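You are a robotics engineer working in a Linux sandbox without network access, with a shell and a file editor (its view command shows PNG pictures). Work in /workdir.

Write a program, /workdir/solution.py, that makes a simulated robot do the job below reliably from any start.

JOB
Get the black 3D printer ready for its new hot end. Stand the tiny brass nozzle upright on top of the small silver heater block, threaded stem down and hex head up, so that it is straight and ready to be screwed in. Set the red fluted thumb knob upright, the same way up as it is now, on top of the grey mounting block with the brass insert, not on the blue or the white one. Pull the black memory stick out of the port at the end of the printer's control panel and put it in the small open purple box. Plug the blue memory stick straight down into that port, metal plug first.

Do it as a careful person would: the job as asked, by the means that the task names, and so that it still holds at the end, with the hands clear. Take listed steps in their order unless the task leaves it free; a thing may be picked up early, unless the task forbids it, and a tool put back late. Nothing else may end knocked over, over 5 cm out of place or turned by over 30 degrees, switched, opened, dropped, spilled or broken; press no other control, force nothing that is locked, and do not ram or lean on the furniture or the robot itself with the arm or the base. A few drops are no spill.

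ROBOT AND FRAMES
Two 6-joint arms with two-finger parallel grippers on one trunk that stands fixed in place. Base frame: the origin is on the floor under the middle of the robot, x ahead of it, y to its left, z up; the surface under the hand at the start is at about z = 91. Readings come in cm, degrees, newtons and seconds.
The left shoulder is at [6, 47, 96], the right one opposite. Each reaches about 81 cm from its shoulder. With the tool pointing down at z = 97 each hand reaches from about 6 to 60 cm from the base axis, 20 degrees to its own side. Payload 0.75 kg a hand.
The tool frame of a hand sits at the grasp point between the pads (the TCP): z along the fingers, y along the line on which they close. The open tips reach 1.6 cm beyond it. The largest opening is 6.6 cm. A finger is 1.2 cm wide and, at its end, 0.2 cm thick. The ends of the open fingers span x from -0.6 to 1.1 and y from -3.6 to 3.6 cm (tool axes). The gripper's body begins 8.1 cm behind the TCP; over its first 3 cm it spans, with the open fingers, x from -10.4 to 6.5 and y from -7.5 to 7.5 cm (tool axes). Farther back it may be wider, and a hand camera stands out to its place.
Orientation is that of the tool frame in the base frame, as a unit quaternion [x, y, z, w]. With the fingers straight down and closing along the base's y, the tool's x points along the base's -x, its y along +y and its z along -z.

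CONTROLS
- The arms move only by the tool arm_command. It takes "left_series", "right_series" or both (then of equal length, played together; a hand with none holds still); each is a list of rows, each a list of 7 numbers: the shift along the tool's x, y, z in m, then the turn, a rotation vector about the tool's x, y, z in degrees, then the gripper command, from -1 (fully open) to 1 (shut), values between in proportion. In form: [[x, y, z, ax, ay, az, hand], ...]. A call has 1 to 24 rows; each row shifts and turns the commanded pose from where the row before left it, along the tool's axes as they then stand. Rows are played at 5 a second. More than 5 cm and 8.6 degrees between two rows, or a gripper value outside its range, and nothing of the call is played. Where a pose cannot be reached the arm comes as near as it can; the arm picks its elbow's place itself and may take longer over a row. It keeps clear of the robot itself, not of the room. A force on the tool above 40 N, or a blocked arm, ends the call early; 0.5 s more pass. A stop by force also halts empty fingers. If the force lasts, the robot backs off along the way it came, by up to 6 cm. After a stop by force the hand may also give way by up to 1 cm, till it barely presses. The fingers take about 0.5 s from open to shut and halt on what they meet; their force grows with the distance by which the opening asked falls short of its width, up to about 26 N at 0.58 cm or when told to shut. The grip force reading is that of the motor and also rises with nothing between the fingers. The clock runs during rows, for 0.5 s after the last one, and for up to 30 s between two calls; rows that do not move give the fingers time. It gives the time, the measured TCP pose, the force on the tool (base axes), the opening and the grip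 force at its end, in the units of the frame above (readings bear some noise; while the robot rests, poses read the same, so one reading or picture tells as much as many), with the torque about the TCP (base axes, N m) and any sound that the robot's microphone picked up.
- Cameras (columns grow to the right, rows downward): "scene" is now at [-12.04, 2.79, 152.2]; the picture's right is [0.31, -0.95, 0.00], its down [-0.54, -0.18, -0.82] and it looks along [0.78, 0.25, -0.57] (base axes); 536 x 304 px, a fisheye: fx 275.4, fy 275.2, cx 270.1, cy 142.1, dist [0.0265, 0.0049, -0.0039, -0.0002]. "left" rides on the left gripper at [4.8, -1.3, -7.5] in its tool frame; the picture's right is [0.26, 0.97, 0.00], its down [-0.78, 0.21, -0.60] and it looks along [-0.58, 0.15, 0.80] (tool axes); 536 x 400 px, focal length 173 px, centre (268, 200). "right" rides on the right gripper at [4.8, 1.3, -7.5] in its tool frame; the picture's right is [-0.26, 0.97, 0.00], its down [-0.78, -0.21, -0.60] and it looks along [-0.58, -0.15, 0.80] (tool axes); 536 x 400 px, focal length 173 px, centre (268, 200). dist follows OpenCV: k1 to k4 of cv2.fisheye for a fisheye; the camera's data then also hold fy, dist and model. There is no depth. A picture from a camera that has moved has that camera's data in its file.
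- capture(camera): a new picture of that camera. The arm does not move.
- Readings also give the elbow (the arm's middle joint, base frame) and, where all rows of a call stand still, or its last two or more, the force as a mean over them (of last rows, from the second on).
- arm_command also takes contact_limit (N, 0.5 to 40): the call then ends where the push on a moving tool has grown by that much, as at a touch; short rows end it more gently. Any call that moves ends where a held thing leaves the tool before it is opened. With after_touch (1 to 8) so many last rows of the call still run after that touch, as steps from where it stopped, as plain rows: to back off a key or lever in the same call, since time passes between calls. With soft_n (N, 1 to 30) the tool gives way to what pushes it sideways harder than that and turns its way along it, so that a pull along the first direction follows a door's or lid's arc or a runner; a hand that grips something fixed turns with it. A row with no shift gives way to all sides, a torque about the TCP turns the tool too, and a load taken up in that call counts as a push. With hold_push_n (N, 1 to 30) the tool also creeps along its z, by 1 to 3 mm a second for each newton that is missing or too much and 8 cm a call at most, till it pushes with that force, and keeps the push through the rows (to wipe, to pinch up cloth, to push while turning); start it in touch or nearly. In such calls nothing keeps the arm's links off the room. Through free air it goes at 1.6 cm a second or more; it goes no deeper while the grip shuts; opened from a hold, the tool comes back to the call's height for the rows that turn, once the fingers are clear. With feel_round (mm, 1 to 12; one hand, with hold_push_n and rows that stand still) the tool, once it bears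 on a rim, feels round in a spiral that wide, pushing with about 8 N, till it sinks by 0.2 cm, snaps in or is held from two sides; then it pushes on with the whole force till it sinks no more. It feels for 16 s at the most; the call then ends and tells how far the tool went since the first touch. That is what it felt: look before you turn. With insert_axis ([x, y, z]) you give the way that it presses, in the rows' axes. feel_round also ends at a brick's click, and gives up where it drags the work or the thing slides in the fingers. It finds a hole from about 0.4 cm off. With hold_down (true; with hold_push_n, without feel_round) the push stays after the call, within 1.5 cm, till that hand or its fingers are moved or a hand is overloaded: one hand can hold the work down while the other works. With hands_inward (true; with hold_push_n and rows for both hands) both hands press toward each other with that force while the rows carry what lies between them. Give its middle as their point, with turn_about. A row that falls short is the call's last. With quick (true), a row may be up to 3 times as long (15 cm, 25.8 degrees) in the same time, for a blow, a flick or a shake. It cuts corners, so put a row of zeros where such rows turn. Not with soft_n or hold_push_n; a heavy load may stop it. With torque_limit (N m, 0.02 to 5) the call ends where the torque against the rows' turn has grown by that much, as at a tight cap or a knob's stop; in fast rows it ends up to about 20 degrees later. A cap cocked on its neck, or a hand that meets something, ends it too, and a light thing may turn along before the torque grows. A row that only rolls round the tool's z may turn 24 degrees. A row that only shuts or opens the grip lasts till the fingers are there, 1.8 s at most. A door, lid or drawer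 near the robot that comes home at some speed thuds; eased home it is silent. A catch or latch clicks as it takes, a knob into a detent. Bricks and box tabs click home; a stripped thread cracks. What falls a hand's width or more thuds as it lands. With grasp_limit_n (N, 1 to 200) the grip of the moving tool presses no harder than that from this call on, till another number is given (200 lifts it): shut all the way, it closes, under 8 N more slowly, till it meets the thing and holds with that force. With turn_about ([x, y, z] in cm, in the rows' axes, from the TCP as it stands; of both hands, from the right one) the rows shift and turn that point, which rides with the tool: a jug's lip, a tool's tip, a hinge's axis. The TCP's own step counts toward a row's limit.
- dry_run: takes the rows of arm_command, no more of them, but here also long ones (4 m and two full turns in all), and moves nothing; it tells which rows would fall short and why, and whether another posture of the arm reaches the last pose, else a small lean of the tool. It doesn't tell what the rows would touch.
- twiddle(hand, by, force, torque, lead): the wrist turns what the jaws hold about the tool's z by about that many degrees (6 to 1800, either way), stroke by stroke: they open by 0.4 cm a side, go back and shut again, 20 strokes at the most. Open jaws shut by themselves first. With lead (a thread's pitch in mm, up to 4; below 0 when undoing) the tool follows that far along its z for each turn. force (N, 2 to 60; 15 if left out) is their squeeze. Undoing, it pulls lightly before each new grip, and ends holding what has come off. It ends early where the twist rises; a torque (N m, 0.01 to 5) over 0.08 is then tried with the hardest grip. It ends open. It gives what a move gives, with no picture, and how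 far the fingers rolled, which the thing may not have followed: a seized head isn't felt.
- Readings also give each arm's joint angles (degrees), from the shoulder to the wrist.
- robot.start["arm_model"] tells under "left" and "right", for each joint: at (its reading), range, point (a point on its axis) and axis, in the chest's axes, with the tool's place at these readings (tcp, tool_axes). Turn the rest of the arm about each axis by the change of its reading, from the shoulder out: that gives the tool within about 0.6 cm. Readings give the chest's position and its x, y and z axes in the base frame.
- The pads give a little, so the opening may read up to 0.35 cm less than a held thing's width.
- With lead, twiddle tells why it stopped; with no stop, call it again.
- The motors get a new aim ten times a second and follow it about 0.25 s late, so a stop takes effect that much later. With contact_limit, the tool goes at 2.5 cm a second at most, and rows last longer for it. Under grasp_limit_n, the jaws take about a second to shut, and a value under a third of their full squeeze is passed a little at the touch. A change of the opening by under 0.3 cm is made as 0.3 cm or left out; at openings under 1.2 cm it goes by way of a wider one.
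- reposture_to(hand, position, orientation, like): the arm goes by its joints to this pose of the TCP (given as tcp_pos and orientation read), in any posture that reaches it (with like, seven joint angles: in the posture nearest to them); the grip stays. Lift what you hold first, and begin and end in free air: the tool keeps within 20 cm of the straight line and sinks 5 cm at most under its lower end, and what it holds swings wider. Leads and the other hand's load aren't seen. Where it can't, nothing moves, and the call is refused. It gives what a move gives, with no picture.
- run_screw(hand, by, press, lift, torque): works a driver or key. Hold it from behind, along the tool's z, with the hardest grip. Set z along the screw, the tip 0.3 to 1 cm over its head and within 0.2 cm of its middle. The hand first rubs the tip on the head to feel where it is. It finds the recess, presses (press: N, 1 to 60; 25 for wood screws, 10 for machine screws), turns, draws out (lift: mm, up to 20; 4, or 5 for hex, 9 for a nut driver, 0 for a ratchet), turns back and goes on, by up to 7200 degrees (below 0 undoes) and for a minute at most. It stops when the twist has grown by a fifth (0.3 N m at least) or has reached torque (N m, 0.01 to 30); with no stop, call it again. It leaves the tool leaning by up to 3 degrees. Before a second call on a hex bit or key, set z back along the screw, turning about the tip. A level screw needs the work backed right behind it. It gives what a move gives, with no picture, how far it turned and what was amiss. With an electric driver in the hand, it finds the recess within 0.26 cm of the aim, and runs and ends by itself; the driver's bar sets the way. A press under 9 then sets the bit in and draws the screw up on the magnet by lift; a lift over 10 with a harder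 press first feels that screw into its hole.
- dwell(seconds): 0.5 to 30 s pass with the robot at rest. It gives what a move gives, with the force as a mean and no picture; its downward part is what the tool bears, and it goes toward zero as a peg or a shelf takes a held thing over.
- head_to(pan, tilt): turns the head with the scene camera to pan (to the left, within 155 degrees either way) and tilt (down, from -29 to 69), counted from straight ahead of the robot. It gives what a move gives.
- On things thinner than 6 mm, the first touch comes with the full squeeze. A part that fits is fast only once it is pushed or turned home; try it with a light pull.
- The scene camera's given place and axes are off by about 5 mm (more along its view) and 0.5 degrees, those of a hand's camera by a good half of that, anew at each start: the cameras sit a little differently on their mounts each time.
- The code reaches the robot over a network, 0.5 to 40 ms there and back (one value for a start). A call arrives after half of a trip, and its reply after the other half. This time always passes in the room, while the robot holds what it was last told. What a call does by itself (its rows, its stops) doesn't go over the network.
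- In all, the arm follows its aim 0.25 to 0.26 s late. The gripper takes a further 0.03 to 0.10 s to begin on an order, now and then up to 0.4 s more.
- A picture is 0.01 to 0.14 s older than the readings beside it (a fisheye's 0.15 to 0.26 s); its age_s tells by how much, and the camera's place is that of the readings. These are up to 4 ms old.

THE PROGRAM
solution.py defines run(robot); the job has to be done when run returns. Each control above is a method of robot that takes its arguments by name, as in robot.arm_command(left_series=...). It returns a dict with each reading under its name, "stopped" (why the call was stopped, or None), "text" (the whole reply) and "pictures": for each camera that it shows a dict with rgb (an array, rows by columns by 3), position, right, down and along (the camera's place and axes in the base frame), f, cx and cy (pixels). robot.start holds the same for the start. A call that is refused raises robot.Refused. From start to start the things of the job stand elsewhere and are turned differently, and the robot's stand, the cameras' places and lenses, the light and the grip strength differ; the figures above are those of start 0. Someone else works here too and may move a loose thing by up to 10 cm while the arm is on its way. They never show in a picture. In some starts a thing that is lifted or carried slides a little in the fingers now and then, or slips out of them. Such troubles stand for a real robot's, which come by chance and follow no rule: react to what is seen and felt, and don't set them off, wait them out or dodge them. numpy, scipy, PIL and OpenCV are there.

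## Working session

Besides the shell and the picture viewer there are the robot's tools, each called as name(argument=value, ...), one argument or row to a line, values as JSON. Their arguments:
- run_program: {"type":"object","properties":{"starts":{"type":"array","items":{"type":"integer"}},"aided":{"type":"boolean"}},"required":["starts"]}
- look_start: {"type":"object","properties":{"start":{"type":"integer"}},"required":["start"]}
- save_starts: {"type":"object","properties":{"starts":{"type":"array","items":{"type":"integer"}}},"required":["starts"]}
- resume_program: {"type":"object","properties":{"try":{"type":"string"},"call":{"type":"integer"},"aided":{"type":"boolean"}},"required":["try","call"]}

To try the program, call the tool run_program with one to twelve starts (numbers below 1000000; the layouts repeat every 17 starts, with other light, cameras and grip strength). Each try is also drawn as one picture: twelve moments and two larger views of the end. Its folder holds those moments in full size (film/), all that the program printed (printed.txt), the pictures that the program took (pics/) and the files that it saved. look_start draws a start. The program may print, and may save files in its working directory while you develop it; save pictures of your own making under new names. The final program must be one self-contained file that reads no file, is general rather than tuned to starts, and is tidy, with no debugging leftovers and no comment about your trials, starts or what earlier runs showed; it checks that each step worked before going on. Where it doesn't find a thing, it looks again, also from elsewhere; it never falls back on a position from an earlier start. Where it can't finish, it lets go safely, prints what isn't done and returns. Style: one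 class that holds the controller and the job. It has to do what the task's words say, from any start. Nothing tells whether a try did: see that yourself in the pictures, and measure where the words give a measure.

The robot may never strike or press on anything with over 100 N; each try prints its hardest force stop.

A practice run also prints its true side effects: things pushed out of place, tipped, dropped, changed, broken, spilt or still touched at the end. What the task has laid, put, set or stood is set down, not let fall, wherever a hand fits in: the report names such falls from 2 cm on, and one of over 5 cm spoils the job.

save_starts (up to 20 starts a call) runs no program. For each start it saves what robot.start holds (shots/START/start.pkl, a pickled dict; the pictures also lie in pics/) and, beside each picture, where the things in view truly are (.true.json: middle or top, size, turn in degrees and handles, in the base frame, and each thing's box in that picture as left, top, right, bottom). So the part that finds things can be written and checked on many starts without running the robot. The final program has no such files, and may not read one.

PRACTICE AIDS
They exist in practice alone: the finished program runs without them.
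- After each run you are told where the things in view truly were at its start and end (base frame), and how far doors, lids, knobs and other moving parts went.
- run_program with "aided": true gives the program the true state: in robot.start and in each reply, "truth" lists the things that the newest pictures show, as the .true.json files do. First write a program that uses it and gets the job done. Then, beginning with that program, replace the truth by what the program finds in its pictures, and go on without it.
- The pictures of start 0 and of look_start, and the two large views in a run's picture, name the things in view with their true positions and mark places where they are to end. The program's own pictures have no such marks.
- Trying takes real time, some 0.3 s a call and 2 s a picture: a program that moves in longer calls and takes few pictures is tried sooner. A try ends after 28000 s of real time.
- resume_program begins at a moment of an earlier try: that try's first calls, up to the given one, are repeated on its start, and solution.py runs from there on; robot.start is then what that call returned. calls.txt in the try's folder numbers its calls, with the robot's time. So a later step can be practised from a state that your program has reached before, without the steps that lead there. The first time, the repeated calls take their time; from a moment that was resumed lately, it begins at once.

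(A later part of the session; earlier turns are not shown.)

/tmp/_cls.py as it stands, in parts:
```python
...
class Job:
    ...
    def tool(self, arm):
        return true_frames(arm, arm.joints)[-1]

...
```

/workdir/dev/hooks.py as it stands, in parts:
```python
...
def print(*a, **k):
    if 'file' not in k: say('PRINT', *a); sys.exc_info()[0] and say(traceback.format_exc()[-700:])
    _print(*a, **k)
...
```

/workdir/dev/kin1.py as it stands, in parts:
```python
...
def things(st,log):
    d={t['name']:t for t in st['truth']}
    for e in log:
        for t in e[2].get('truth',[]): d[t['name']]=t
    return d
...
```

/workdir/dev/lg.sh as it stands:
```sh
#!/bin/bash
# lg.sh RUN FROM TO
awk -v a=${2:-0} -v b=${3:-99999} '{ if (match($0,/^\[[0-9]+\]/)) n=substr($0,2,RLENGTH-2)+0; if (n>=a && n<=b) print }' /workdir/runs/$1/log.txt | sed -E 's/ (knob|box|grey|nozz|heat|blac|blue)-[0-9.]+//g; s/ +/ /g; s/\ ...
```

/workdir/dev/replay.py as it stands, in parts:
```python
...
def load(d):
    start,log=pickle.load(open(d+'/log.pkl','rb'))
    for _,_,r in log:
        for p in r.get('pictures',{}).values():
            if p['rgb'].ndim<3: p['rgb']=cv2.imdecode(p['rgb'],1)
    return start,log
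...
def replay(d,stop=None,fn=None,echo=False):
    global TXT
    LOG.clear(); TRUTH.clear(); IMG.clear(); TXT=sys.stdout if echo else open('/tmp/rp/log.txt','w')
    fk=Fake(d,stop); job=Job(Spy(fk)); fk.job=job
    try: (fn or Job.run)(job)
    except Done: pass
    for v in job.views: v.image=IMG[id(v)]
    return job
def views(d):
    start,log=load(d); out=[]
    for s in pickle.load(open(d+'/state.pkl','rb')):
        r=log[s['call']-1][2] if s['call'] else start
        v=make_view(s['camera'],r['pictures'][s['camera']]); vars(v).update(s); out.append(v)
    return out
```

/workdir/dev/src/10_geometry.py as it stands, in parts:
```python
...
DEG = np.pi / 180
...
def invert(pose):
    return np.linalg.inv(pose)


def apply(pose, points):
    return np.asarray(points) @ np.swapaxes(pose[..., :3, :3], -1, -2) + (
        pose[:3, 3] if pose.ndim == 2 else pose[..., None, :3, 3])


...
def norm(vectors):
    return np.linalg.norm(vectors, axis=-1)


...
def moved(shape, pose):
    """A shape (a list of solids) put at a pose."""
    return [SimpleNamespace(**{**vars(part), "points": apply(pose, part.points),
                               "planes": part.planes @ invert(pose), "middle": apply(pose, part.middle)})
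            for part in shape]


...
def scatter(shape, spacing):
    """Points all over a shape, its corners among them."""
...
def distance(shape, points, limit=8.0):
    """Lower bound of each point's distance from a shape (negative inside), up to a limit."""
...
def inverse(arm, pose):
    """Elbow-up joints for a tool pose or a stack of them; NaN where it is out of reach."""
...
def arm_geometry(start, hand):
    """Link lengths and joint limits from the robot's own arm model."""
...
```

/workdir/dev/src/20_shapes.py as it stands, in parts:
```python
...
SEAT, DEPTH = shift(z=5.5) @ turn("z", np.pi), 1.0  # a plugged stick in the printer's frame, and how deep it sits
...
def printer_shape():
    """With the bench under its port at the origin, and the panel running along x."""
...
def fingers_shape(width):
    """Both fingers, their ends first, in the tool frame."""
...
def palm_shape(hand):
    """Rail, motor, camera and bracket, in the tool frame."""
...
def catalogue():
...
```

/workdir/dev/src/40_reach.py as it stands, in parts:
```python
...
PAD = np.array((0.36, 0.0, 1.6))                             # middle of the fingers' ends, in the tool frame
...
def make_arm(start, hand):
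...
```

View /workdir/v/m.png

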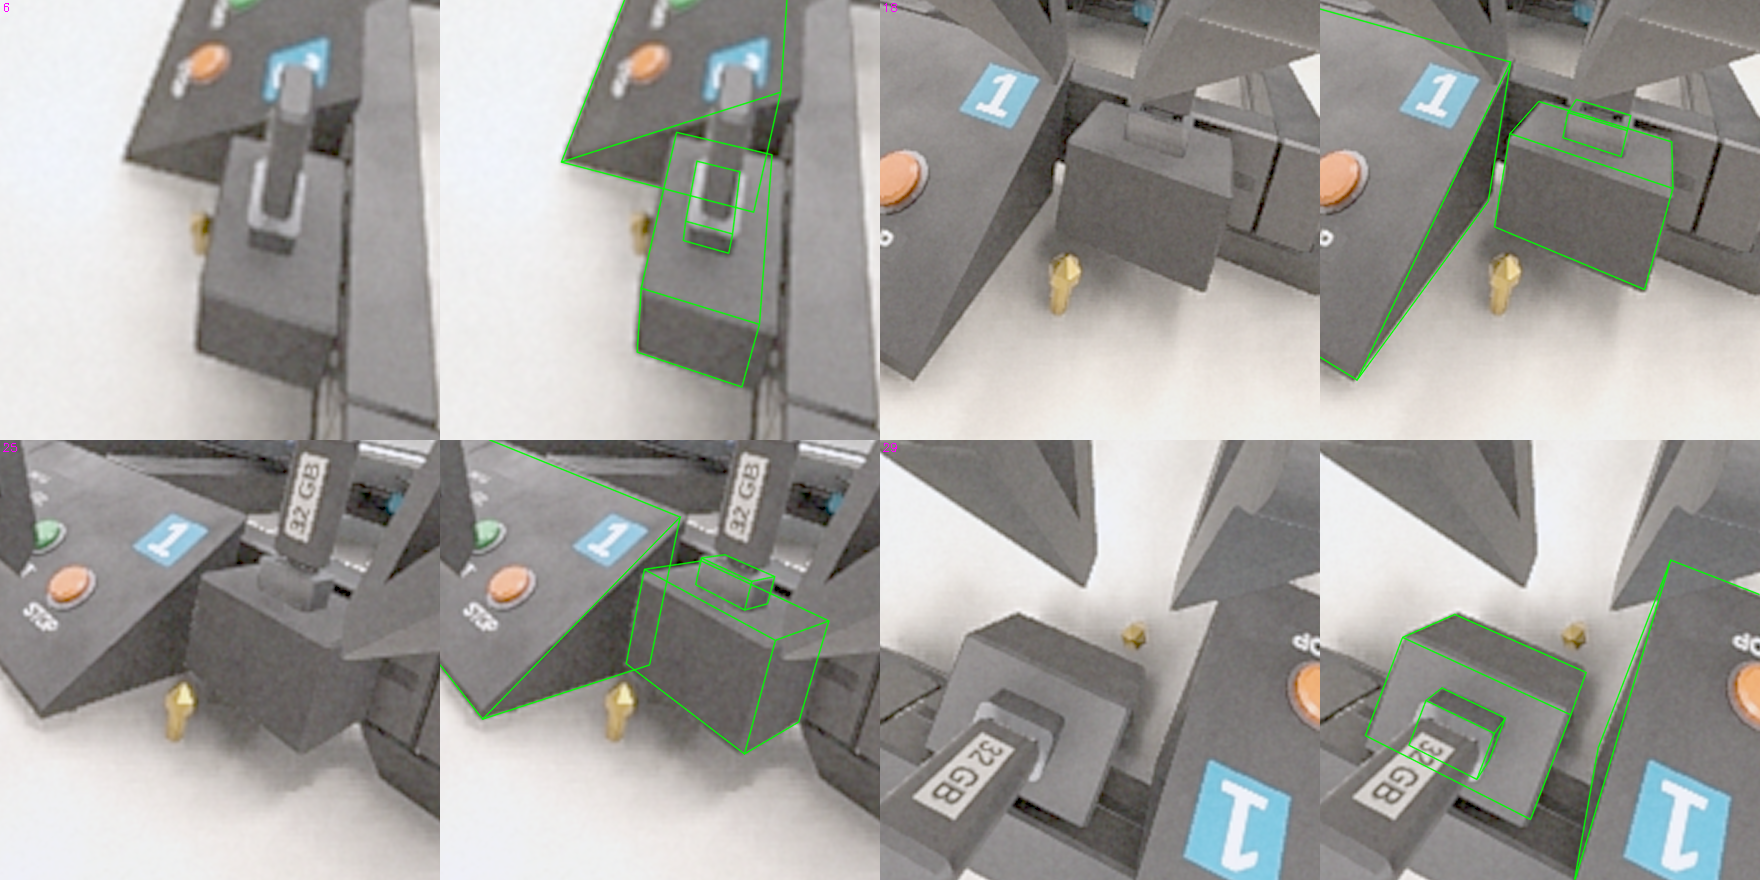

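```bash
cd /workdir; cat dev/src/10_geometry.py | sed -n 1,210p
```

```text
# ---------------------------------------------------------------- geometry

X, Y, Z = np.eye(3)
DEG = np.pi / 180


def shift(x=0.0, y=0.0, z=0.0):
    pose = np.eye(4)
    pose[:3, 3] = x, y, z
    return pose


def turn(axis, angle):
    """Rotation (or a stack of them) about the x, y or z axis."""
    angle = np.asarray(angle, float)
    i, j = {"x": (1, 2), "y": (2, 0), "z": (0, 1)}[axis]
    pose = np.tile(np.eye(4), angle.shape + (1, 1))
    pose[..., i, i] = pose[..., j, j] = np.cos(angle)
    pose[..., j, i] = np.sin(angle)
    pose[..., i, j] = -np.sin(angle)
    return pose


def frame(rotation, position):
    pose = np.eye(4)
    pose[:3, :3], pose[:3, 3] = rotation, position
    return pose


def invert(pose):
    return np.linalg.inv(pose)


def apply(pose, points):
    return np.asarray(points) @ np.swapaxes(pose[..., :3, :3], -1, -2) + (
        pose[:3, 3] if pose.ndim == 2 else pose[..., None, :3, 3])


def from_twist(twist):
    """The pose given by a shift and a rotation vector."""
    return frame(cv2.Rodrigues(np.array(twist[3:], float))[0], twist[:3])


def to_twist(pose):
    return np.r_[pose[:3, 3], Rotation.from_matrix(pose[:3, :3]).as_rotvec()]


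def pose_error(pose, goal):
    """Shift and rotation vector that lead from pose to goal, in base axes."""
    return np.r_[goal[:3, 3] - pose[:3, 3], to_twist(goal @ invert(pose))[3:]]


def nudge(pose, step):
    """Shift a pose and turn it about its own origin, in base axes."""
    return frame(from_twist(step)[:3, :3] @ pose[:3, :3], pose[:3, 3] + step[:3])


def adjoint(pose):
    """Matrix that turns a twist in a pose's own frame into one about the base's origin."""
    rotation, matrix = pose[:3, :3], np.zeros((6, 6))
    matrix[:3, :3] = matrix[3:, 3:] = rotation
    matrix[:3, 3:] = np.cross(pose[:3, 3], rotation.T).T
    return matrix


def norm(vectors):
    return np.linalg.norm(vectors, axis=-1)


def unit(vectors):
    return vectors / np.maximum(norm(vectors), 1e-12)[..., None]


def solid(points, paint=None):
    """A convex body. Its paint says how its outline shows in a picture."""
    points = np.asarray(points, float)
    hull = ConvexHull(points)
    planes, face = np.unique(hull.equations.round(5) + 0.0, axis=0, return_inverse=True)
    face = face.ravel()
    edges = np.array([(*np.delete(corners, k), face[i], face[j])
                      for i, corners in enumerate(hull.simplices)
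                      for k, j in enumerate(hull.neighbors[i]) if j > i and face[i] != face[j]])
    middle = (points.min(0) + points.max(0)) / 2
    return SimpleNamespace(points=points, planes=planes, ends=edges[:, :2], faces=edges[:, 2:],
                           middle=middle, radius=norm(points - middle).max(), paint=paint)


def moved(shape, pose):
    """A shape (a list of solids) put at a pose."""
    return [SimpleNamespace(**{**vars(part), "points": apply(pose, part.points),
                               "planes": part.planes @ invert(pose), "middle": apply(pose, part.middle)})
            for part in shape]


def prism(outline, bottom, top):
    return np.array([(x, y, z) for z in (bottom, top) for x, y in outline])


def polygon(radius, sides=16, phase=0.0):
    angles = phase + np.arange(sides) * 2 * np.pi / sides
    return radius * np.c_[np.cos(angles), np.sin(angles)]


def rounded(length, width, radius):
    arc = polygon(radius, 12)[:4] + (length / 2 - radius, width / 2 - radius)
    return np.vstack([arc * sign for sign in ((1, 1), (-1, 1), (-1, -1), (1, -1))])


def block(xs, ys, zs):
    return np.array(list(itertools.product(xs, ys, zs)), float)


def scatter(shape, spacing):
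    """Points all over a shape, its corners among them."""
    points = [part.points for part in shape]
    for a, b in itertools.chain(*(itertools.combinations(part.points, 2) for part in shape)):
        points.append(np.linspace(a, b, int(2 * norm(b - a) / spacing) + 2))
    points = np.vstack(points)
    first = np.unique(np.round(points / spacing), axis=0, return_index=True)[1]
    return points[np.union1d(first, np.arange(sum(len(part.points) for part in shape)))]


def distance(shape, points, limit=8.0):
    """Lower bound of each point's distance from a shape (negative inside), up to a limit."""
    result = np.full(len(points), limit)
    low, high = points.min(0), points.max(0)
    for part in shape:
        near, far = part.points.min(0) - limit, part.points.max(0) + limit
        if (near < high).all() and (far > low).all():
            close = np.flatnonzero(((points > near) & (points < far)).all(1))
            gap = (part.planes[:, :3] @ points[close].T + part.planes[:, 3:]).max(0, initial=-np.inf)
            result[close] = np.minimum(result[close], gap)
    return result


def crossing(part, eye, points, margin=0.0):
    """Where the ray from eye (0) through each point (1) enters a solid; inf if it misses."""
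    start = part.planes[:, :3] @ eye + part.planes[:, 3] - margin
    rate = (points - eye) @ part.planes[:, :3].T
    reach = -start / np.where(np.abs(rate) < 1e-9, 1e-9, rate)
    enter = np.where(rate <= -1e-9, reach, 0.0).max(1, initial=0.0)
    leave = np.where(rate > -1e-9, reach, np.inf).min(1)
    return np.where(enter < leave, enter, np.inf)


def hidden(shape, eye, points, margin=0.0):
    """Which points lie behind a shape, as seen from eye."""
    result = np.zeros(len(points), bool)
    rays = points - eye
    for part in shape:
        along = np.clip(rays @ (part.middle - eye) / (rays * rays).sum(1), 0, 1)
        if (norm(eye + along[:, None] * rays - part.middle) < part.radius + 2 * margin).any():
            result |= crossing(part, eye, points, margin) < 0.995
    return result


# ---------------------------------------------------------------- arm kinematics
# Joints are heading, shoulder, elbow, forearm roll, wrist pitch and tool roll,
# all zero with the arm straight up.

JOINT_AXES = "zyyzyz"


def link_frames(arm, joints):
    """Frames at the six joints and the tool frame, for one posture or a stack of them."""
    joints = np.asarray(joints, float)
    pose, frames = shift(*arm.shoulder), []
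    for i, length in enumerate((0, arm.upper, arm.fore, 0, 0, arm.tool)):
        pose = pose @ turn(JOINT_AXES[i], joints[..., i])
        frames.append(pose)
        pose = pose @ shift(z=length)
    return frames + [pose]


def forward(arm, joints):
    return link_frames(arm, joints)[-1]


def inverse(arm, pose):
    """Elbow-up joints for a tool pose or a stack of them; NaN where it is out of reach."""
    wrist = pose[..., :3, 3] - arm.tool * pose[..., :3, 2] - arm.shoulder
    heading = np.arctan2(wrist[..., 1], wrist[..., 0])
    bend = (norm(wrist) ** 2 - arm.upper ** 2 - arm.fore ** 2) / (2 * arm.upper * arm.fore)
    elbow = np.arccos(np.where(np.abs(bend) <= 1, bend, np.nan))
    shoulder = (np.arctan2(norm(wrist[..., :2]), wrist[..., 2])
                - np.arctan2(arm.fore * np.sin(elbow), arm.upper + arm.fore * np.cos(elbow)))
    rest = turn("y", -shoulder - elbow) @ turn("z", -heading) @ pose
    return np.stack([heading, shoulder, elbow, np.arctan2(rest[..., 1, 2], rest[..., 0, 2]),
                     np.arccos(np.clip(rest[..., 2, 2], -1, 1)),
                     np.arctan2(rest[..., 2, 1], -rest[..., 2, 0])], -1)


def joint_lines(frames):
    """A point on each joint's axis, and the axis."""
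    return (np.array([pose[:3, 3] for pose in frames[:6]]),
            np.array([pose[:3, "xyz".index(axis)] for pose, axis in zip(frames, JOINT_AXES)]))


def arm_geometry(start, hand):
    """Link lengths and joint limits from the robot's own arm model."""
    model, real = start["arm_model"][hand], [0, 1, 3, 4, 5, 6]
    points = np.array(model["point"])[real] + start["chest position"]
    tcp = np.add(model["tcp"], start["chest position"])
    arm = SimpleNamespace(hand=hand, shoulder=points[1], upper=norm(points[2] - points[1]),
                          fore=norm(points[4] - points[2]), tool=norm(tcp - points[4]))
    joints = inverse(arm, frame(np.transpose(model["tool_axes"]), tcp))
    signs = np.sign((joint_lines(link_frames(arm, joints))[1] * np.array(model["axis"])[real]).sum(1))
    travel = (np.array(model["range"])[real] - np.array(model["at"])[real, None]) * DEG
    arm.limits = np.sort(joints[:, None] + signs[:, None] * travel, axis=1)
    return arm
```

```bash
cd /workdir; cat > /tmp/v4.py <<'E'
exec(open('/workdir/dev/replay.py').read())
d='runs/012_start0'; start,log=load(d); vs=views(d)
T=catalogue()
names=['ring','housing','panel','base','bed']
for vc,calls in ((20,(19,20,21)),(31,(30,32,33,34,35,36)),(46,(45,47,48,49,50,51)),(62,(61,63,64,65,66,67,68)),(78,(77,79)),(129,(128,130,131))):
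    v=[v for v in vs if v.call==vc][0]; pr=v.things['printer']
    off=v.tool@invert(tool(log[vc-1][2],'left'))
    for c in calls:
        r=log[c-1][2]; P=off@tool(r,'left'); w=r['left_grip_width']; Q=invert(pr)@P
        best=[]
        parts={'f+':fingers_shape(w)[0:1],'f-':fingers_shape(w)[1:2],'r+':fingers_shape(w)[2:3],'r-':fingers_shape(w)[3:4]}
        parts.update({n:[p] for n,p in zip(('rail','motor','bracket','cam'),palm_shape('left'))})
        obs=dict(zip(names,printer_shape())); obs['stick']=moved(T['black stick'].body,SEAT)[0]
        obs.update({'p%d'%i:p for i,p in enumerate(printer_shape()) if i>4})
        for n,s in parts.items():
            pts=scatter(s,0.25 if n[0] in 'f' else .6)
            for m,o in obs.items():
                dd=distance([o],apply(Q,pts)); best.append((dd.min(),n,m,pts[dd.argmin()]))
        best.sort(key=lambda b:b[0])
        print(c,log[c-1][0][:3],'tip',apply(Q,PAD),'F',r['left_force'],'T',r['left_torque'],'|',' '.join('%.2f %s-%s%s'%b for b in best[:2]))
    print()
E
python3 /tmp/v4.py
```

```text
Traceback (most recent call last):
  File "/tmp/v4.py", line 7, in <module>
    off=v.tool@invert(tool(log[vc-1][2],'left'))
                      ~~~~^^^^^^^^^^^^^^^^^^^^^
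  File "<string>", line 10, in tool
KeyError: 'left_orientation'
```

```bash
cd /workdir; sed -i "s/off=v.tool@invert(tool(log\[vc-1\]/off=v.tool@invert(tool(log[vc-2]/" /tmp/v4.py; python3 /tmp/v4.py | sed -E 's/ +/ /g'
```

```text
19 arm tip [1.7 2.05 5.24] F [18.0, -15.7, 7.7] T [0.32, 0.33, -0.32] | 0.15 f--housing[-0.13 -1.16 1.6 ] 0.45 f+-housing[-0.13 1.01 1.6 ]Traceback (most recent call last):
  File "/tmp/v4.py", line 9, in <module>
    r=log[c-1][2]; P=off@tool(r,'left'); w=r['left_grip_width']; Q=invert(pr)@P
                         ~~~~^^^^^^^^^^
  File "<string>", line 10, in tool
KeyError: 'left_orientation'
```

```bash
cd /workdir; sed -i "s/^        r=log\[c-1\]\[2\]; P=/        if log[c-1][0]=='capture': continue\n        r=log[c-1][2]; P=/" /tmp/v4.py; python3 /tmp/v4.py | sed -E 's/ +/ /g; s/T \[[^]]*\]//'
```

```text
19 arm tip [1.7 2.05 5.24] F [18.0, -15.7, 7.7]  | 0.15 f--housing[-0.13 -1.16 1.6 ] 0.45 f+-housing[-0.13 1.01 1.6 ]
21 arm tip [1.73 2.03 5.23] F [12.8, -10.6, 7.6]  | 0.14 f--housing[-0.13 -1.18 1.6 ] 0.42 f+-housing[-0.13 1.04 1.6 ]

30 arm tip [1.77 2.3 3.32] F [-22.4, 25.6, -2.5]  | 0.33 f+-housing[0.85 1.16 1.6 ] 0.67 f--housing[ 0.85 -1.02 1.6 ]
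32 arm tip [1.86 2.24 3.33] F [-24.8, 30.0, 3.7]  | 0.28 f+-housing[0.85 1.22 1.6 ] 0.59 f--housing[ 0.85 -1.08 1.6 ]
33 arm tip [1.86 2.23 3.33] F [-25.9, 31.0, 4.4]  | 0.27 f+-housing[0.85 1.22 1.6 ] 0.58 f--housing[ 0.85 -1.08 1.6 ]
34 arm tip [1.85 2.22 3.33] F [-22.0, 28.9, 5.0]  | 0.28 f+-housing[0.85 1.21 1.6 ] 0.57 f--housing[ 0.85 -1.07 1.6 ]
35 arm tip [1.85 2.22 3.32] F [5.7, 2.8, 16.1]  | 0.28 f+-housing[0.85 1.21 1.6 ] 0.57 f--housing[ 0.85 -1.07 1.6 ]
36 arm tip [1.85 2.27 3.31] F [-4.8, 4.0, -1.2]  | 0.33 f+-housing[0.85 1.16 1.6 ] 0.61 f--housing[ 0.85 -1.01 1.6 ]

45 arm tip [1.96 2.21 5.18] F [22.3, -20.5, 6.8]  | 0.31 f--housing[-0.13 -1.13 1.6 ] 0.59 f+-housing[-0.13 0.99 1.6 ]
47 arm tip [2.06 2.11 5.14] F [6.2, 3.2, 29.2]  | 0.23 f--housing[-0.13 -1.18 1.6 ] 0.61 f+-housing[-0.01 1.04 1.6 ]
48 arm tip [2.02 2.12 5.15] F [-4.1, 11.3, 23.1]  | 0.24 f--housing[-0.13 -1.16 1.6 ] 0.57 f+-housing[-0.13 1.02 1.6 ]
49 arm tip [2. 2.11 5.14] F [-21.2, 27.6, 16.6]  | 0.23 f--housing[-0.13 -1.16 1.6 ] 0.54 f+-housing[-0.13 1.01 1.6 ]
50 arm tip [1.99 2.11 5.14] F [-20.9, 29.1, 17.2]  | 0.23 f--housing[-0.13 -1.16 1.6 ] 0.54 f+-housing[-0.13 1.01 1.6 ]
51 arm tip [1.98 2.1 5.14] F [6.3, 6.1, 25.8]  | 0.23 f--housing[-0.13 -1.15 1.6 ] 0.52 f+-housing[-0.13 1.01 1.6 ]

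61 arm tip [1.94 2.14 3.44] F [-22.7, 25.5, -0.5]  | 0.26 f+-housing[0.85 1.17 1.6 ] 0.50 f--housing[ 0.85 -1.03 1.6 ]
63 arm tip [2.05 2.12 3.36] F [0.2, 6.4, 14.5]  | 0.24 f+-housing[0.85 1.19 1.6 ] 0.48 f--panel[ 0.94 -1.38 1.15]
64 arm tip [2.03 2.11 3.34] F [2.8, 5.0, 13.9]  | 0.23 f+-housing[0.85 1.17 1.6 ] 0.49 f--panel[ 0.97 -1.41 1.04]
65 arm tip [1.68 2.14 2.39] F [-16.4, 22.3, 2.1]  | 0.26 f+-housing[0.85 1.14 1.6 ] 0.50 f--housing[ 0.85 -1. 1.6 ]
66 arm tip [1.69 2.14 2.38] F [-10.6, 15.0, 4.9]  | 0.26 f+-housing[0.85 1.15 1.6 ] 0.50 f--housing[ 0.85 -1.01 1.6 ]
67 arm tip [1.76 2.1 2.41] F [3.4, 6.1, 12.4]  | 0.22 f+-housing[0.85 1.17 1.6 ] 0.46 f--housing[ 0.85 -1.03 1.6 ]
68 arm tip [1.82 2.12 2.11] F [-3.4, 11.0, 12.0]  | 0.23 f+-housing[0.85 1.16 1.6 ] 0.45 f--panel[ 1.11 -1.68 0.36]

77 arm tip [1.76 2.05 5.36] F [14.1, -8.8, 9.0]  | 0.09 f--housing[-0.01 -1.14 1.6 ] 0.59 f+-housing[-0.13 1.01 1.6 ]
79 arm tip [1.77 2.04 5.37] F [3.5, -1.7, 4.2]  | 0.12 f--housing[-0.01 -1.03 1.6 ] 0.58 f+-housing[-0.13 1.03 1.6 ]

128 arm tip [1.72 2.01 3.3 ] F [-19.3, 20.4, -2.2]  | 0.24 f--housing[ 0.85 -1. 1.6 ] 0.27 f+-housing[0.85 1. 1.6 ]
130 arm tip [1.7 2.05 2.03] F [-11.4, 11.7, 1.0]  | 0.28 f--housing[ 0.85 -1. 1.6 ] 0.30 f+-housing[0.85 1. 1.6 ]
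131 arm tip [1.68 2.04 0.85] F [-22.2, 20.3, -2.4]  | 0.11 f--panel[-0.95 -2.07 -0.73] 0.50 f--housing[ 0.97 -1.05 1.12]
```

```bash
cd /workdir; W=170 dev/lg.sh 012_start5 692 760 | grep -v "^ \|^Trace\|^Runt\|^$\|^[a-z.]" | sed -E 's/ (knob|box|grey|heat|prin)[-*][0-9.]+(\[[^]]*\])?//g'; grep "^\[7[01][0-9]\] trav" runs/012_start5/log.txt; python3 - <<'E'
exec(open('/workdir/dev/replay.py').read())
start,log=load('runs/012_start5')
for c in list(range(704,719)):
    r=log[c-1][2]
    if 'left_tcp_pos' in r: print(c,[k for k in log[c-1][1]],r['left_tcp_pos'],r['left_force'],r['right_tcp_pos'])
print([ (c+1,r['text'][:400]) for c,(_,_,r) in enumerate(log) if c+1 in (355,)])
E
```

```text
[694] load sup 0.60 strain 5 slid [0.17 -0.01 -0.02 0.19 1.1 0.1] err [0.18 -0.1 0.69] tilt 55.6 56
[694] view right
[696] load sup 0.56 strain 2 slid [0.03 -0.05 0.01 0.2 -0.32 0.02] err [0.2 -0.16 0.71] tilt 54.7 55
[696] view right
[699] settled [-0. 0.01 -0.83 -0.68 0.72 -0.06] tip [40. -0.01 94.13] F [2.1 5.5 4.5] w 0.78
[700] sank 0.16 of 0.73 tip [40.04 -0.07 93.97] F [-1.6 1. 6.6] w 0.78 None
[701] sank 0.03 of 0.20 tip [40.09 -0.04 93.94] F [2.6 10.3 11.4] w 0.78 None
[701] lowered blue stick c[41.3, 0.0, 93.0] tilt 56 yaw 179.0 z[90.8, 95.2]
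[704] view right blue*0.84[0.69 -0.05 -0.01]
[704] == plugged blue stick False blue stick c[40.8, 0.0, 91.9] tilt 90 yaw -173.0 z[91.0, 92.8]
[704] find nozzle 0.50
[707] view right nozz*0.94[1.45 0.08 -1.09]
[707] find heater 0.00
[709] view right nozz*0.94[1.45 0.07 -1.09]
[711] view right nozz*0.93[1.2 0.51 -1.1]
[713] view scene blue*0.84[0.66 -0.06 -0.01]
[716] view left nozz*0.67[4.49 -2.74 -1.71]
[717] STOP stopped in row 3 (left hand): the force on the tool passed its limit at 40 N (the readings are from after the stop); the commanded pose is now the measured one
[717] PRINT Trouble: the arm cannot withdraw.
[717] y", line 1555, in stands
[717] ==== stand
[717] find nozzle 0.67
[717] find heater 0.47
[719] view right
[723] view right
[725] view right
[727] view right
[727] PRINT Trouble: the nozzle cannot be reached.
[727] ing)
LookupError: the nozzle cannot be reached
[727] == stands knob True knob c[64.0, -11.1, 94.0] tilt 0 yaw 141.0 z[93.0, 95.0]
[729] view right
[729] == stowed black stick True black stick c[39.2, -34.9, 92.3] tilt 90 yaw -130.0 z[91.4, 93.2]
[729] == plugged blue stick False blue stick c[40.8, 0.0, 91.9] tilt 90 yaw -173.0 z[91.0, 92.8]
[729] ==== plug
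[730] plan blue stick right 1.6 z [0.4 0.05 -0.91] xz -0.4 -> [-0.05 0.4 -0.91]
[730] plan blue stick right 2.5 z [0.4 0.05 -0.91] xz -0.4 -> [-0.32 0.25 -0.91]
[730] plan blue stick right 2.2 z [0.58 0.07 -0.81] xz -0.6 -> [0.58 0.07 -0.81]
[730] plan blue stick right 1.2 z [0.5 0.06 -0.87] xz -0.5 -> [0.31 0.39 -0.87]
[730] plan blue stick right 1.7 z [0.5 0.06 -0.87] xz -0.5 -> [-0.06 0.5 -0.87]
[730] plan blue stick left 2.4 z [0.5 0.06 -0.87] xz -0.5 -> [-0.31 -0.39 -0.87]
[730] plan blue stick left 1.9 z [0.5 0.06 -0.87] xz -0.5 -> [0.06 -0.5 -0.87]
[730] plan blue stick left 1.6 z [0.5 0.06 -0.87] xz -0.5 -> [0.39 -0.31 -0.87]
[733] view right F blue*0.84[0.58 -0.1 -0.01]
[735] view right F blue*0.84[0.56 -0.11 -0.01]
[739] settled [0. -0.15 -0.57 -0.61 0.04 0.31] tip [41.2 0.03 92.01] F [3.6 7.9 4.] w 2.01
[740] sank 0.11 of 0.32 tip [41.17 -0.13 91.89] F [-4. -7.8 2.] w 2.01 None
[741] sank 0.50 of 0.46 tip [41.15 -0.24 91.4] F [-10.6 -19.3 -1.7] w 2.01 None
[745] load sup 0.68 strain 2 slid [0.03 -0.01 -0. -0.03 -0.55 -0.29] err [0.48 -0.12 0.04] tilt 90.9 90
[745] view right
[747] load sup 0.70 strain 1 slid [0.02 0.01 -0. -0.07 -0.46 -0.31] err [0.43 -0.11 0.08] tilt 92.6 91
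[747] view right
[749] settled [0.02 -0.03 -0.94 -0.65 0.68 0.2] tip [39.25 3.91 92.4] F [-3.9 -7. 1.2] w 0.78
[750] sank 0.83 of 0.84 tip [39.19 3.8 91.57] F [-5.1 -8.2 1.3] w 0.78 None
[751] sank -0.03 of 0.20 tip [39.26 3.88 91.6] F [2. 4.3 6.1] w 0.78 None
[751] lowered blue stick c[38.9, 4.1, 92.0] tilt 89 yaw -129.0 z[91.1, 92.9]
[754] view right F blue*0.86[0.42 -0.14 0.27]
[754] plan blue stick left 2.7 z [-0.12 -0.22 -0.97] xz 0.2 -> [-0.47 -0.81 -0.36]
[757] view left F blue*0.86[0.51 -0.07 0.1]
[758] STOP None clock: 1090.1
[759] view left F blue*0.86[0.52 -0.06 0.07]
[760] STOP None clock: 1091.1
[706] travelled right [-0.18  0.72 -0.26  0.5   0.27  0.2 ]
[708] travelled right [ 0.09 -1.09  1.03 -0.18 -0.88 -0.02]
[710] travelled right [ 0.01  0.66 -0.8  -0.11  0.83  0.11]
[715] travelled left [-0.11  3.17 -5.48  0.64  3.18 -0.02]
[718] travelled right [-0.22  1.08 -1.56  0.26  1.17 -0.45]
705 ['right_series'] [20.87, 43.17, 109.11] [-0.2, 0.2, 0.1] [60.7, -24.1, 99.25]
706 ['right_series'] [20.87, 43.17, 109.11] [-0.5, 0.0, -0.6] [63.15, -28.48, 99.63]
708 ['right_series'] [20.87, 43.17, 109.11] [-0.7, 0.1, 0.2] [58.37, -29.82, 106.34]
710 ['right_series'] [20.87, 43.17, 109.11] [0.0, 0.4, -0.2] [60.84, -33.09, 105.84]
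712 ['right_series'] [20.87, 43.17, 109.11] [-0.2, 0.5, -0.2] [21.24, -42.72, 109.17]
714 ['left_series'] [52.26, -1.78, 108.8] [-16.1, 17.4, -6.4] [21.14, -42.8, 109.07]
715 ['left_series'] [44.31, -16.32, 100.6] [-16.5, 29.9, -5.7] [21.12, -42.8, 109.05]
717 ['left_series'] [43.97, -15.71, 102.63] [-14.8, 25.7, -5.8] [21.11, -42.8, 109.04]
718 ['right_series'] [44.06, -15.86, 102.56] [-11.1, 19.8, -2.9] [58.87, -29.81, 105.69]
[(355, 'clock: 502.7\nleft_tcp_pos: [41.25, 7.28, 99.0]\nleft_orientation: [-0.364, 0.924, -0.027, -0.116]\nleft_force: [22.2, -20.5, 5.3]\nleft_torque: [-0.08, 0.03, -0.02]\nleft_grip_width: 1.98\nleft_finger_force: 0.1\nleft_joint angles: [43.4, 40.7, 0.0, 42.5, 13.5, 99.4, 88.3]\nleft_elbow: [23.5, 30.41, 114.79]\nleft hand out of reach, approached as far as the arm can: row 1 (row 1: the arm would meet the oth')]
```

```bash
cd /workdir; ls -la --time-style=full-iso runs/012_start*/log.txt runs/013_start8/log.txt | awk '{print $6,$7,$9}'; cat dev/src/35_bundle.py | sed -n 1,45p; python3 - <<'E'
exec(open('/workdir/dev/replay.py').read())
D=[]
for d in glob.glob('runs/012*'):
    start,log=pickle.load(open(d+'/log.pkl','rb'))
    for n,k,r in log:
        for h in ('left','right'):
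            if h+'_series' in k and r[h+'_tcp_pos'][2]>97: D.append((r[h+'_joint angles'][3],norm(np.array(r[h+'_force'])), inverse(make_arm(start,h) if 0 else arm_geometry(start,h),tool(r,h))[2]/DEG))
D=np.array(D)
for a in range(10,120,5):
    m=(D[:,2]>=a)&(D[:,2]<a+5)
    if m.any(): print(a,m.sum(),D[m,0].mean().round(0),np.percentile(D[m,1],[50,90,100]))
E
```

```text
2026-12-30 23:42:21.204781923 runs/012_start0/log.txt
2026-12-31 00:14:28.148874043 runs/012_start5/log.txt
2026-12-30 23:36:54.581019105 runs/012_start8/log.txt
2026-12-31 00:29:51.500918185 runs/013_start8/log.txt
# ---------------------------------------------------------------- calibration
# The motors' readings are some degrees off. The errors of the arms and cameras and the
# places of the things are therefore estimated together, from all outlines seen so far.


def unknown(*sigma):
    """Numbers to be estimated, expected to be zero within sigma."""
    return SimpleNamespace(value=np.zeros(len(sigma)), sigma=np.array(sigma, float))


def unknown_pose(length, degrees):
    return unknown(*np.broadcast_to(length, 3), *np.broadcast_to(degrees, 3) * DEG)


def arm_errors():
    return SimpleNamespace(zero=unknown(*np.array((1, 1, 1, 1.5, 2.5, 3)) * DEG),
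                           base=unknown_pose((0.4, 0.3, 0.2), 0.3), mount=unknown_pose((0.2, 0.2, 0.4), 0.35))


def true_base(arm):
    return shift(*arm.shoulder) @ from_twist(arm.errors.base.value) @ shift(*-arm.shoulder)


def true_frames(arm, joints):
    """Where the links and the tool truly are at these readings."""
    base = true_base(arm)
    return [base @ pose for pose in link_frames(arm, joints + arm.errors.zero.value)]


def readings_for(arm, pose):
    """The joint readings at which the tool truly has a pose (or a stack of them)."""
    return inverse(arm, invert(true_base(arm)) @ pose) - arm.errors.zero.value


def aim_view(view):
    """Set a view's pose by the present estimates, and list how each unknown moves it."""
    if view.arm is None:
        view.pose = view.read @ from_twist(view.mount.value) @ from_twist(view.slack.value)
        view.links = [(view.mount, adjoint(view.pose)), (view.slack, adjoint(view.pose))]
        return
    errors = view.arm.errors
    frames = true_frames(view.arm, view.joints)
    view.tool = frames[-1] @ shift(z=-15) @ from_twist(view.slack.value) @ shift(z=15)
    view.pose = view.tool @ invert(forward(view.arm, view.joints)) @ view.read @ from_twist(view.mount.value)
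    points, axes = joint_lines(frames)
10 1 22.0 [25.79 25.79 25.79]
15 1 28.0 [7.63 7.63 7.63]
20 7 34.0 [34.62 35.83 36.11]
25 21 39.0 [30.   31.62 35.26]
30 50 44.0 [27.43 31.94 39.74]
35 61 49.0 [24.   29.92 33.29]
40 26 54.0 [24.8  28.39 30.28]
45 96 59.0 [24.76 26.41 29.46]
50 149 64.0 [20.03 25.57 28.2 ]
55 54 68.0 [21.7  25.19 26.89]
60 34 75.0 [20.03 22.66 23.01]
65 389 78.0 [ 9.73 21.12 24.35]
70 98 83.0 [ 8.6  20.19 22.15]
75 8 87.0 [ 9.31 17.32 17.39]
80 2 95.0 [14.71 17.82 18.6 ]
85 6 98.0 [14.19 17.07 18.12]
90 7 104.0 [14.14 16.68 17.15]
95 1 108.0 [13.2 13.2 13.2]
100 6 113.0 [11.75 12.24 12.31]
105 63 118.0 [ 9.77 12.13 12.86]
110 1 122.0 [9.58 9.58 9.58]
```

```bash
cd /workdir; sed -n 46,100p dev/src/35_bundle.py; cat dev/sub.py dev/mock.py dev/plan_test.py
```

```text
    twists = np.hstack([np.cross(points, axes), axes]).T
    view.links = [(view.mount, adjoint(view.pose)), (view.slack, adjoint(view.tool @ shift(z=-15))),
                  (errors.zero, twists), (errors.base, adjoint(shift(*view.arm.shoulder)))]


def spot(pose, length=(5, 5, 0.02), degrees=(0.2, 0.2, 60)):
    """A place at which something rests; checked_at is the scale at which other ways to rest were last tried."""
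    return SimpleNamespace(anchor=pose, pose=pose, error=unknown_pose(length, degrees), checked_at=np.inf)


def links_of(view, place):
    """How each unknown moves a place (or, with none, the fingers) as a view's camera sees it."""
    camera = [(item, -rate) for item, rate in view.links]
    return camera[:1] if place is None else camera + [(place.error, adjoint(shift(*place.pose[:3, 3])))]


def adjust(views, tolerance):
    """One Gauss-Newton step over all sightings. Returns the unknowns' columns and covariance."""
    columns, items, terms = {}, [], []
    for view in views:
        for place, edges in view.sightings:
            links = links_of(view, place)
            for item, _ in links:
                if id(item) not in columns:
                    columns[id(item)] = 6 * len(items) + np.arange(6)
                    items.append(item)
            rates, miss = misfit(view, edges, view.tool if place is None else place.pose, tolerance)
            rates = rates @ np.hstack([rate for _, rate in links])
            terms.append((np.concatenate([columns[id(item)] for item, _ in links]), rates.T @ rates, rates.T @ miss))
    prior = np.ravel([item.sigma for item in items]) ** -2.0
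    matrix, pull = np.diag(prior), -prior * np.ravel([item.value for item in items])
    for where, square, linear in terms:
        matrix[np.ix_(where, where)] += square
        pull[where] += linear
    covariance = np.linalg.inv(matrix)
    for item, step in zip(items, (covariance @ pull).reshape(-1, 6)):
        item.value += step
    for view in views:
        aim_view(view)
        for place, _ in view.sightings:
            if place is not None:
                place.pose = nudge(place.anchor, place.error.value)
    return SimpleNamespace(columns=columns, covariance=covariance, items=items)


def expected_doubt(estimate, view, place):
    """Covariance of a place's pose relative to a view's camera, about the place's origin."""
    to_origin = adjoint(shift(*-place.pose[:3, 3]))
    links = [(item, to_origin @ rate) for item, rate in links_of(view, place)]
    total = sum(rate * item.sigma ** 2 @ rate.T for item, rate in links if id(item) not in estimate.columns)
    known = [(estimate.columns[id(item)], rate) for item, rate in links if id(item) in estimate.columns]
    if known:
        where, rates = (np.hstack(parts) for parts in zip(*known))
        total = total + rates @ estimate.covariance[np.ix_(where, where)] @ rates.T
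    return total
import re
def sub(f,a,b,n=1):
    f='/workdir/dev/src/'+f+'.py' if '/' not in f else f
    t=open(f).read(); assert t.count(a)>=1,(f,a); open(f,'w').write(t.replace(a,b) if n==0 else t.replace(a,b,n))
def put(f,name,new):
    """replace the def `name` (function or method) by new text"""
    f='/workdir/dev/src/'+f+'.py'; t=open(f).read()
    m=re.search(r'^( *)def %s\(.*?(?=^\1(?:def |@|# -----)|\Z)'%name,t,re.S|re.M); assert m,name
    old=m.group(0); tail=old[len(old.rstrip('\n')):]
    open(f,'w').write(t[:m.start()]+(new.strip('\n')+tail if new else '')+t[m.end():])
# python3 dev/mock.py START [exp.py]: kinematic smoke test with perfect sight (no pictures)
import sys; _a=sys.argv[:]; __name__='x'; exec(open('/workdir/dev/plan_test.py').read())
os.makedirs('/tmp/rp',exist_ok=True); os.chdir('/tmp/rp')
job=setup(int(_a[1])); REAL={n:t.spot.pose for n,t in job.things.items() if t.spot}
class Mock:
    class Refused(Exception): pass
    def __init__(s): s.start=job.robot.start; s.w={h:6.6 for h in job.arms}; s.p={h:forward(a,a.home) for h,a in job.arms.items()}; s.hold={}
    def reply(s):
        r=dict(stopped=None,text='',pictures={},clock=0)
        for h,a in job.arms.items():
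            r.update({h+'_orientation':Rotation.from_matrix(s.p[h][:3,:3]).as_quat(),h+'_tcp_pos':s.p[h][:3,3],h+'_grip_width':s.w[h],h+'_force':np.zeros(3),h+'_torque':np.zeros(3)})
        return r
    def arm_command(s,**k):
        for h in job.arms:
            for row in k.get(h+'_series',[]):
                assert len(row)==7 and all(type(x) is float for x in row) and np.isfinite(row).all(),row
                assert norm(np.array(row[:3]))<=.05 and norm(np.array(row[3:6]))<=8.6,row
                s.p[h]=s.p[h]@from_twist(np.array(row[:6])*np.repeat((100,DEG),3)); s.w[h]=3.3*(1-row[6])
                if h in s.hold:
                    n,rel,w=s.hold[h]; REAL[n]=s.p[h]@rel
                    if s.w[h]>w:
                        del s.hold[h]
                        if n in STANDS and REAL[n][2,3]<93.5: REAL[n]=REAL[n].copy(); REAL[n][2,3]=BENCH+(STANDS[n][1] if norm((REAL[n]-REAL[STANDS[n][0]])[:2,3])<1 else 0); s.fix=n
                elif s.w[h]<.3:
                    for n,P in REAL.items():
                        if n in('nozzle','knob','blue stick','black stick') and h not in s.hold and norm(apply(P,job.things[n].centre)-apply(s.p[h],PAD))<2.6:
                            rel=invert(s.p[h])@P; s.hold[h]=(n,rel,{'nozzle':.7,'knob':3.7}.get(n,1.7 if abs(rel[1,0])>.5 else .8))
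                if h in s.hold: s.w[h]=s.hold[h][2]
        json.dumps(k)
        return s.reply()
    def __getattr__(s,n): return lambda **k: s.reply()
REAL['black stick']=REAL['printer']@SEAT
SLACK[:]=0; DROOP[:]=0
def study(s,cam,pic):
    v=SimpleNamespace(camera=cam,sightings=[],pose=np.eye(4),screens=[]); s.views.append(v); held=[a.load.thing.name for a in s.arms.values() if a.load]
    for n,t in s.things.items():
        if n==s.in_port: continue
        if not t.spot and n not in held: t.spot=spot(REAL[n])
        if t.spot and n in STANDS and t.merit<SURE: t.spot=spot(REAL[n])
        if t.spot: t.merit=1.; t.seen=v
    for a in s.arms.values():
        if a.load: a.load.seen=SimpleNamespace(support=1,strain=0,score=1,pose=s.tool(a)@a.load.pose)
    return v
Job.sight_port=lambda s,v: None if any(norm((REAL[n]-s.seat())[:3,3])<1.5 and not s.holder(s.things[n]) for n in ('black stick','blue stick')) else s.seat()
Job.sight_plugged=lambda s,v,t: s.seat()
Job.stowed=lambda s,t: norm((REAL['black stick']-REAL['box'])[:3,3])<4
Job.study=study; Job.look=lambda s,c: s.study(c,None)
exec(open('/workdir/dev/debug.py').read().replace('#HOOKS',open('/workdir/dev/hooks.py').read()+(open('/workdir/'+_a[2]).read() if len(_a)>2 else '')))
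job.robot=Spy(Mock()); job.note(job.robot.r.reply()); t=time.process_time()
(globals().get('experiment') or Job.run)(job)
print('calls',len(LOG),'views',len(job.views),'cpu %.1f'%(time.process_time()-t),{n:P[:3,3] for n,P in REAL.items()})
exec(open('/workdir/dev/lib.py').read())
NOZ={0:(1.7,2.2),3:(-10.4,15.5),5:(-15,19.8),6:(-13.4,16),8:(-7.6,12),14:(-10.8,23.5)}
def setup(s):
    st=pickle.load(open(f'/workdir/shots/{s}/start.pkl','rb'))
    job=Job(SimpleNamespace(start=st)); T={}
    for f in glob.glob(f'/workdir/shots/{s}/**/*.true.json',recursive=True):
        for t in json.load(open(f))['things']:
            if t['name'] in NAMES: T[NAMES[t['name']]]=t
    P=truth_pose(T['printer']); job.things['printer'].spot=spot(P)
    for k,n in (('knob','knob'),('heater','heater'),('mount','grey block'),('box','box'),('nozzle','nozzle')):
        if k in T: job.things[n].spot=spot(truth_pose(T[k]))
    job.things['blue stick'].spot=spot(P@shift(-.6,31.7,.45)@turn('z',70*DEG)@turn('x',np.pi/2)@shift(z=-2.6))
    if 'nozzle' not in T: job.things['nozzle'].spot=spot(P@shift(*NOZ.get(s,(-5,15))))

    x,y,_=np.moveaxis(apply(invert(P),job.grid),-1,0); job.bare=(x>-16)&(x<22)&(y>-8)&(y<42)
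    for a in job.arms.values(): a.joints=a.home
    return job
def show(p,pose):
    if not p: return 'None'
    d=lambda T:'lean %.0f az %.0f xz %.1f'%(np.arccos(-T[2,2])/DEG,np.arctan2(T[1,2],T[0,2])/DEG,T[2,0])
    return '%s %.1f [%s]->[%s]'%(p.arm.hand,p.cost,d(pose@p.grip),d(p.goal@p.grip))
if __name__=='__main__':
  for s in map(int,sys.argv[1:]):
    job=setup(s)
    for n,(st,top) in STANDS.items():
        th=job.things[n]; t=time.time(); g=on(job.things[st].spot.pose,upright(top)); arms=list(job.arms.values())
        p=job.plan(th,th.spot.pose,grips_of(n),g,arms); o=show(p,th.spot.pose)+' %.1fs'%(time.time()-t)
        if not p or p.cost>9:
            p=job.plan_relay(th,grips_of(n),g,arms); o+=' RELAY '+show(p,th.spot.pose)+(str(p.goal[:2,3]) if p else '')+' %.1fs'%(time.time()-t)
        print(s,n,o)
        if p: th.spot=spot(g.poses[0])
```

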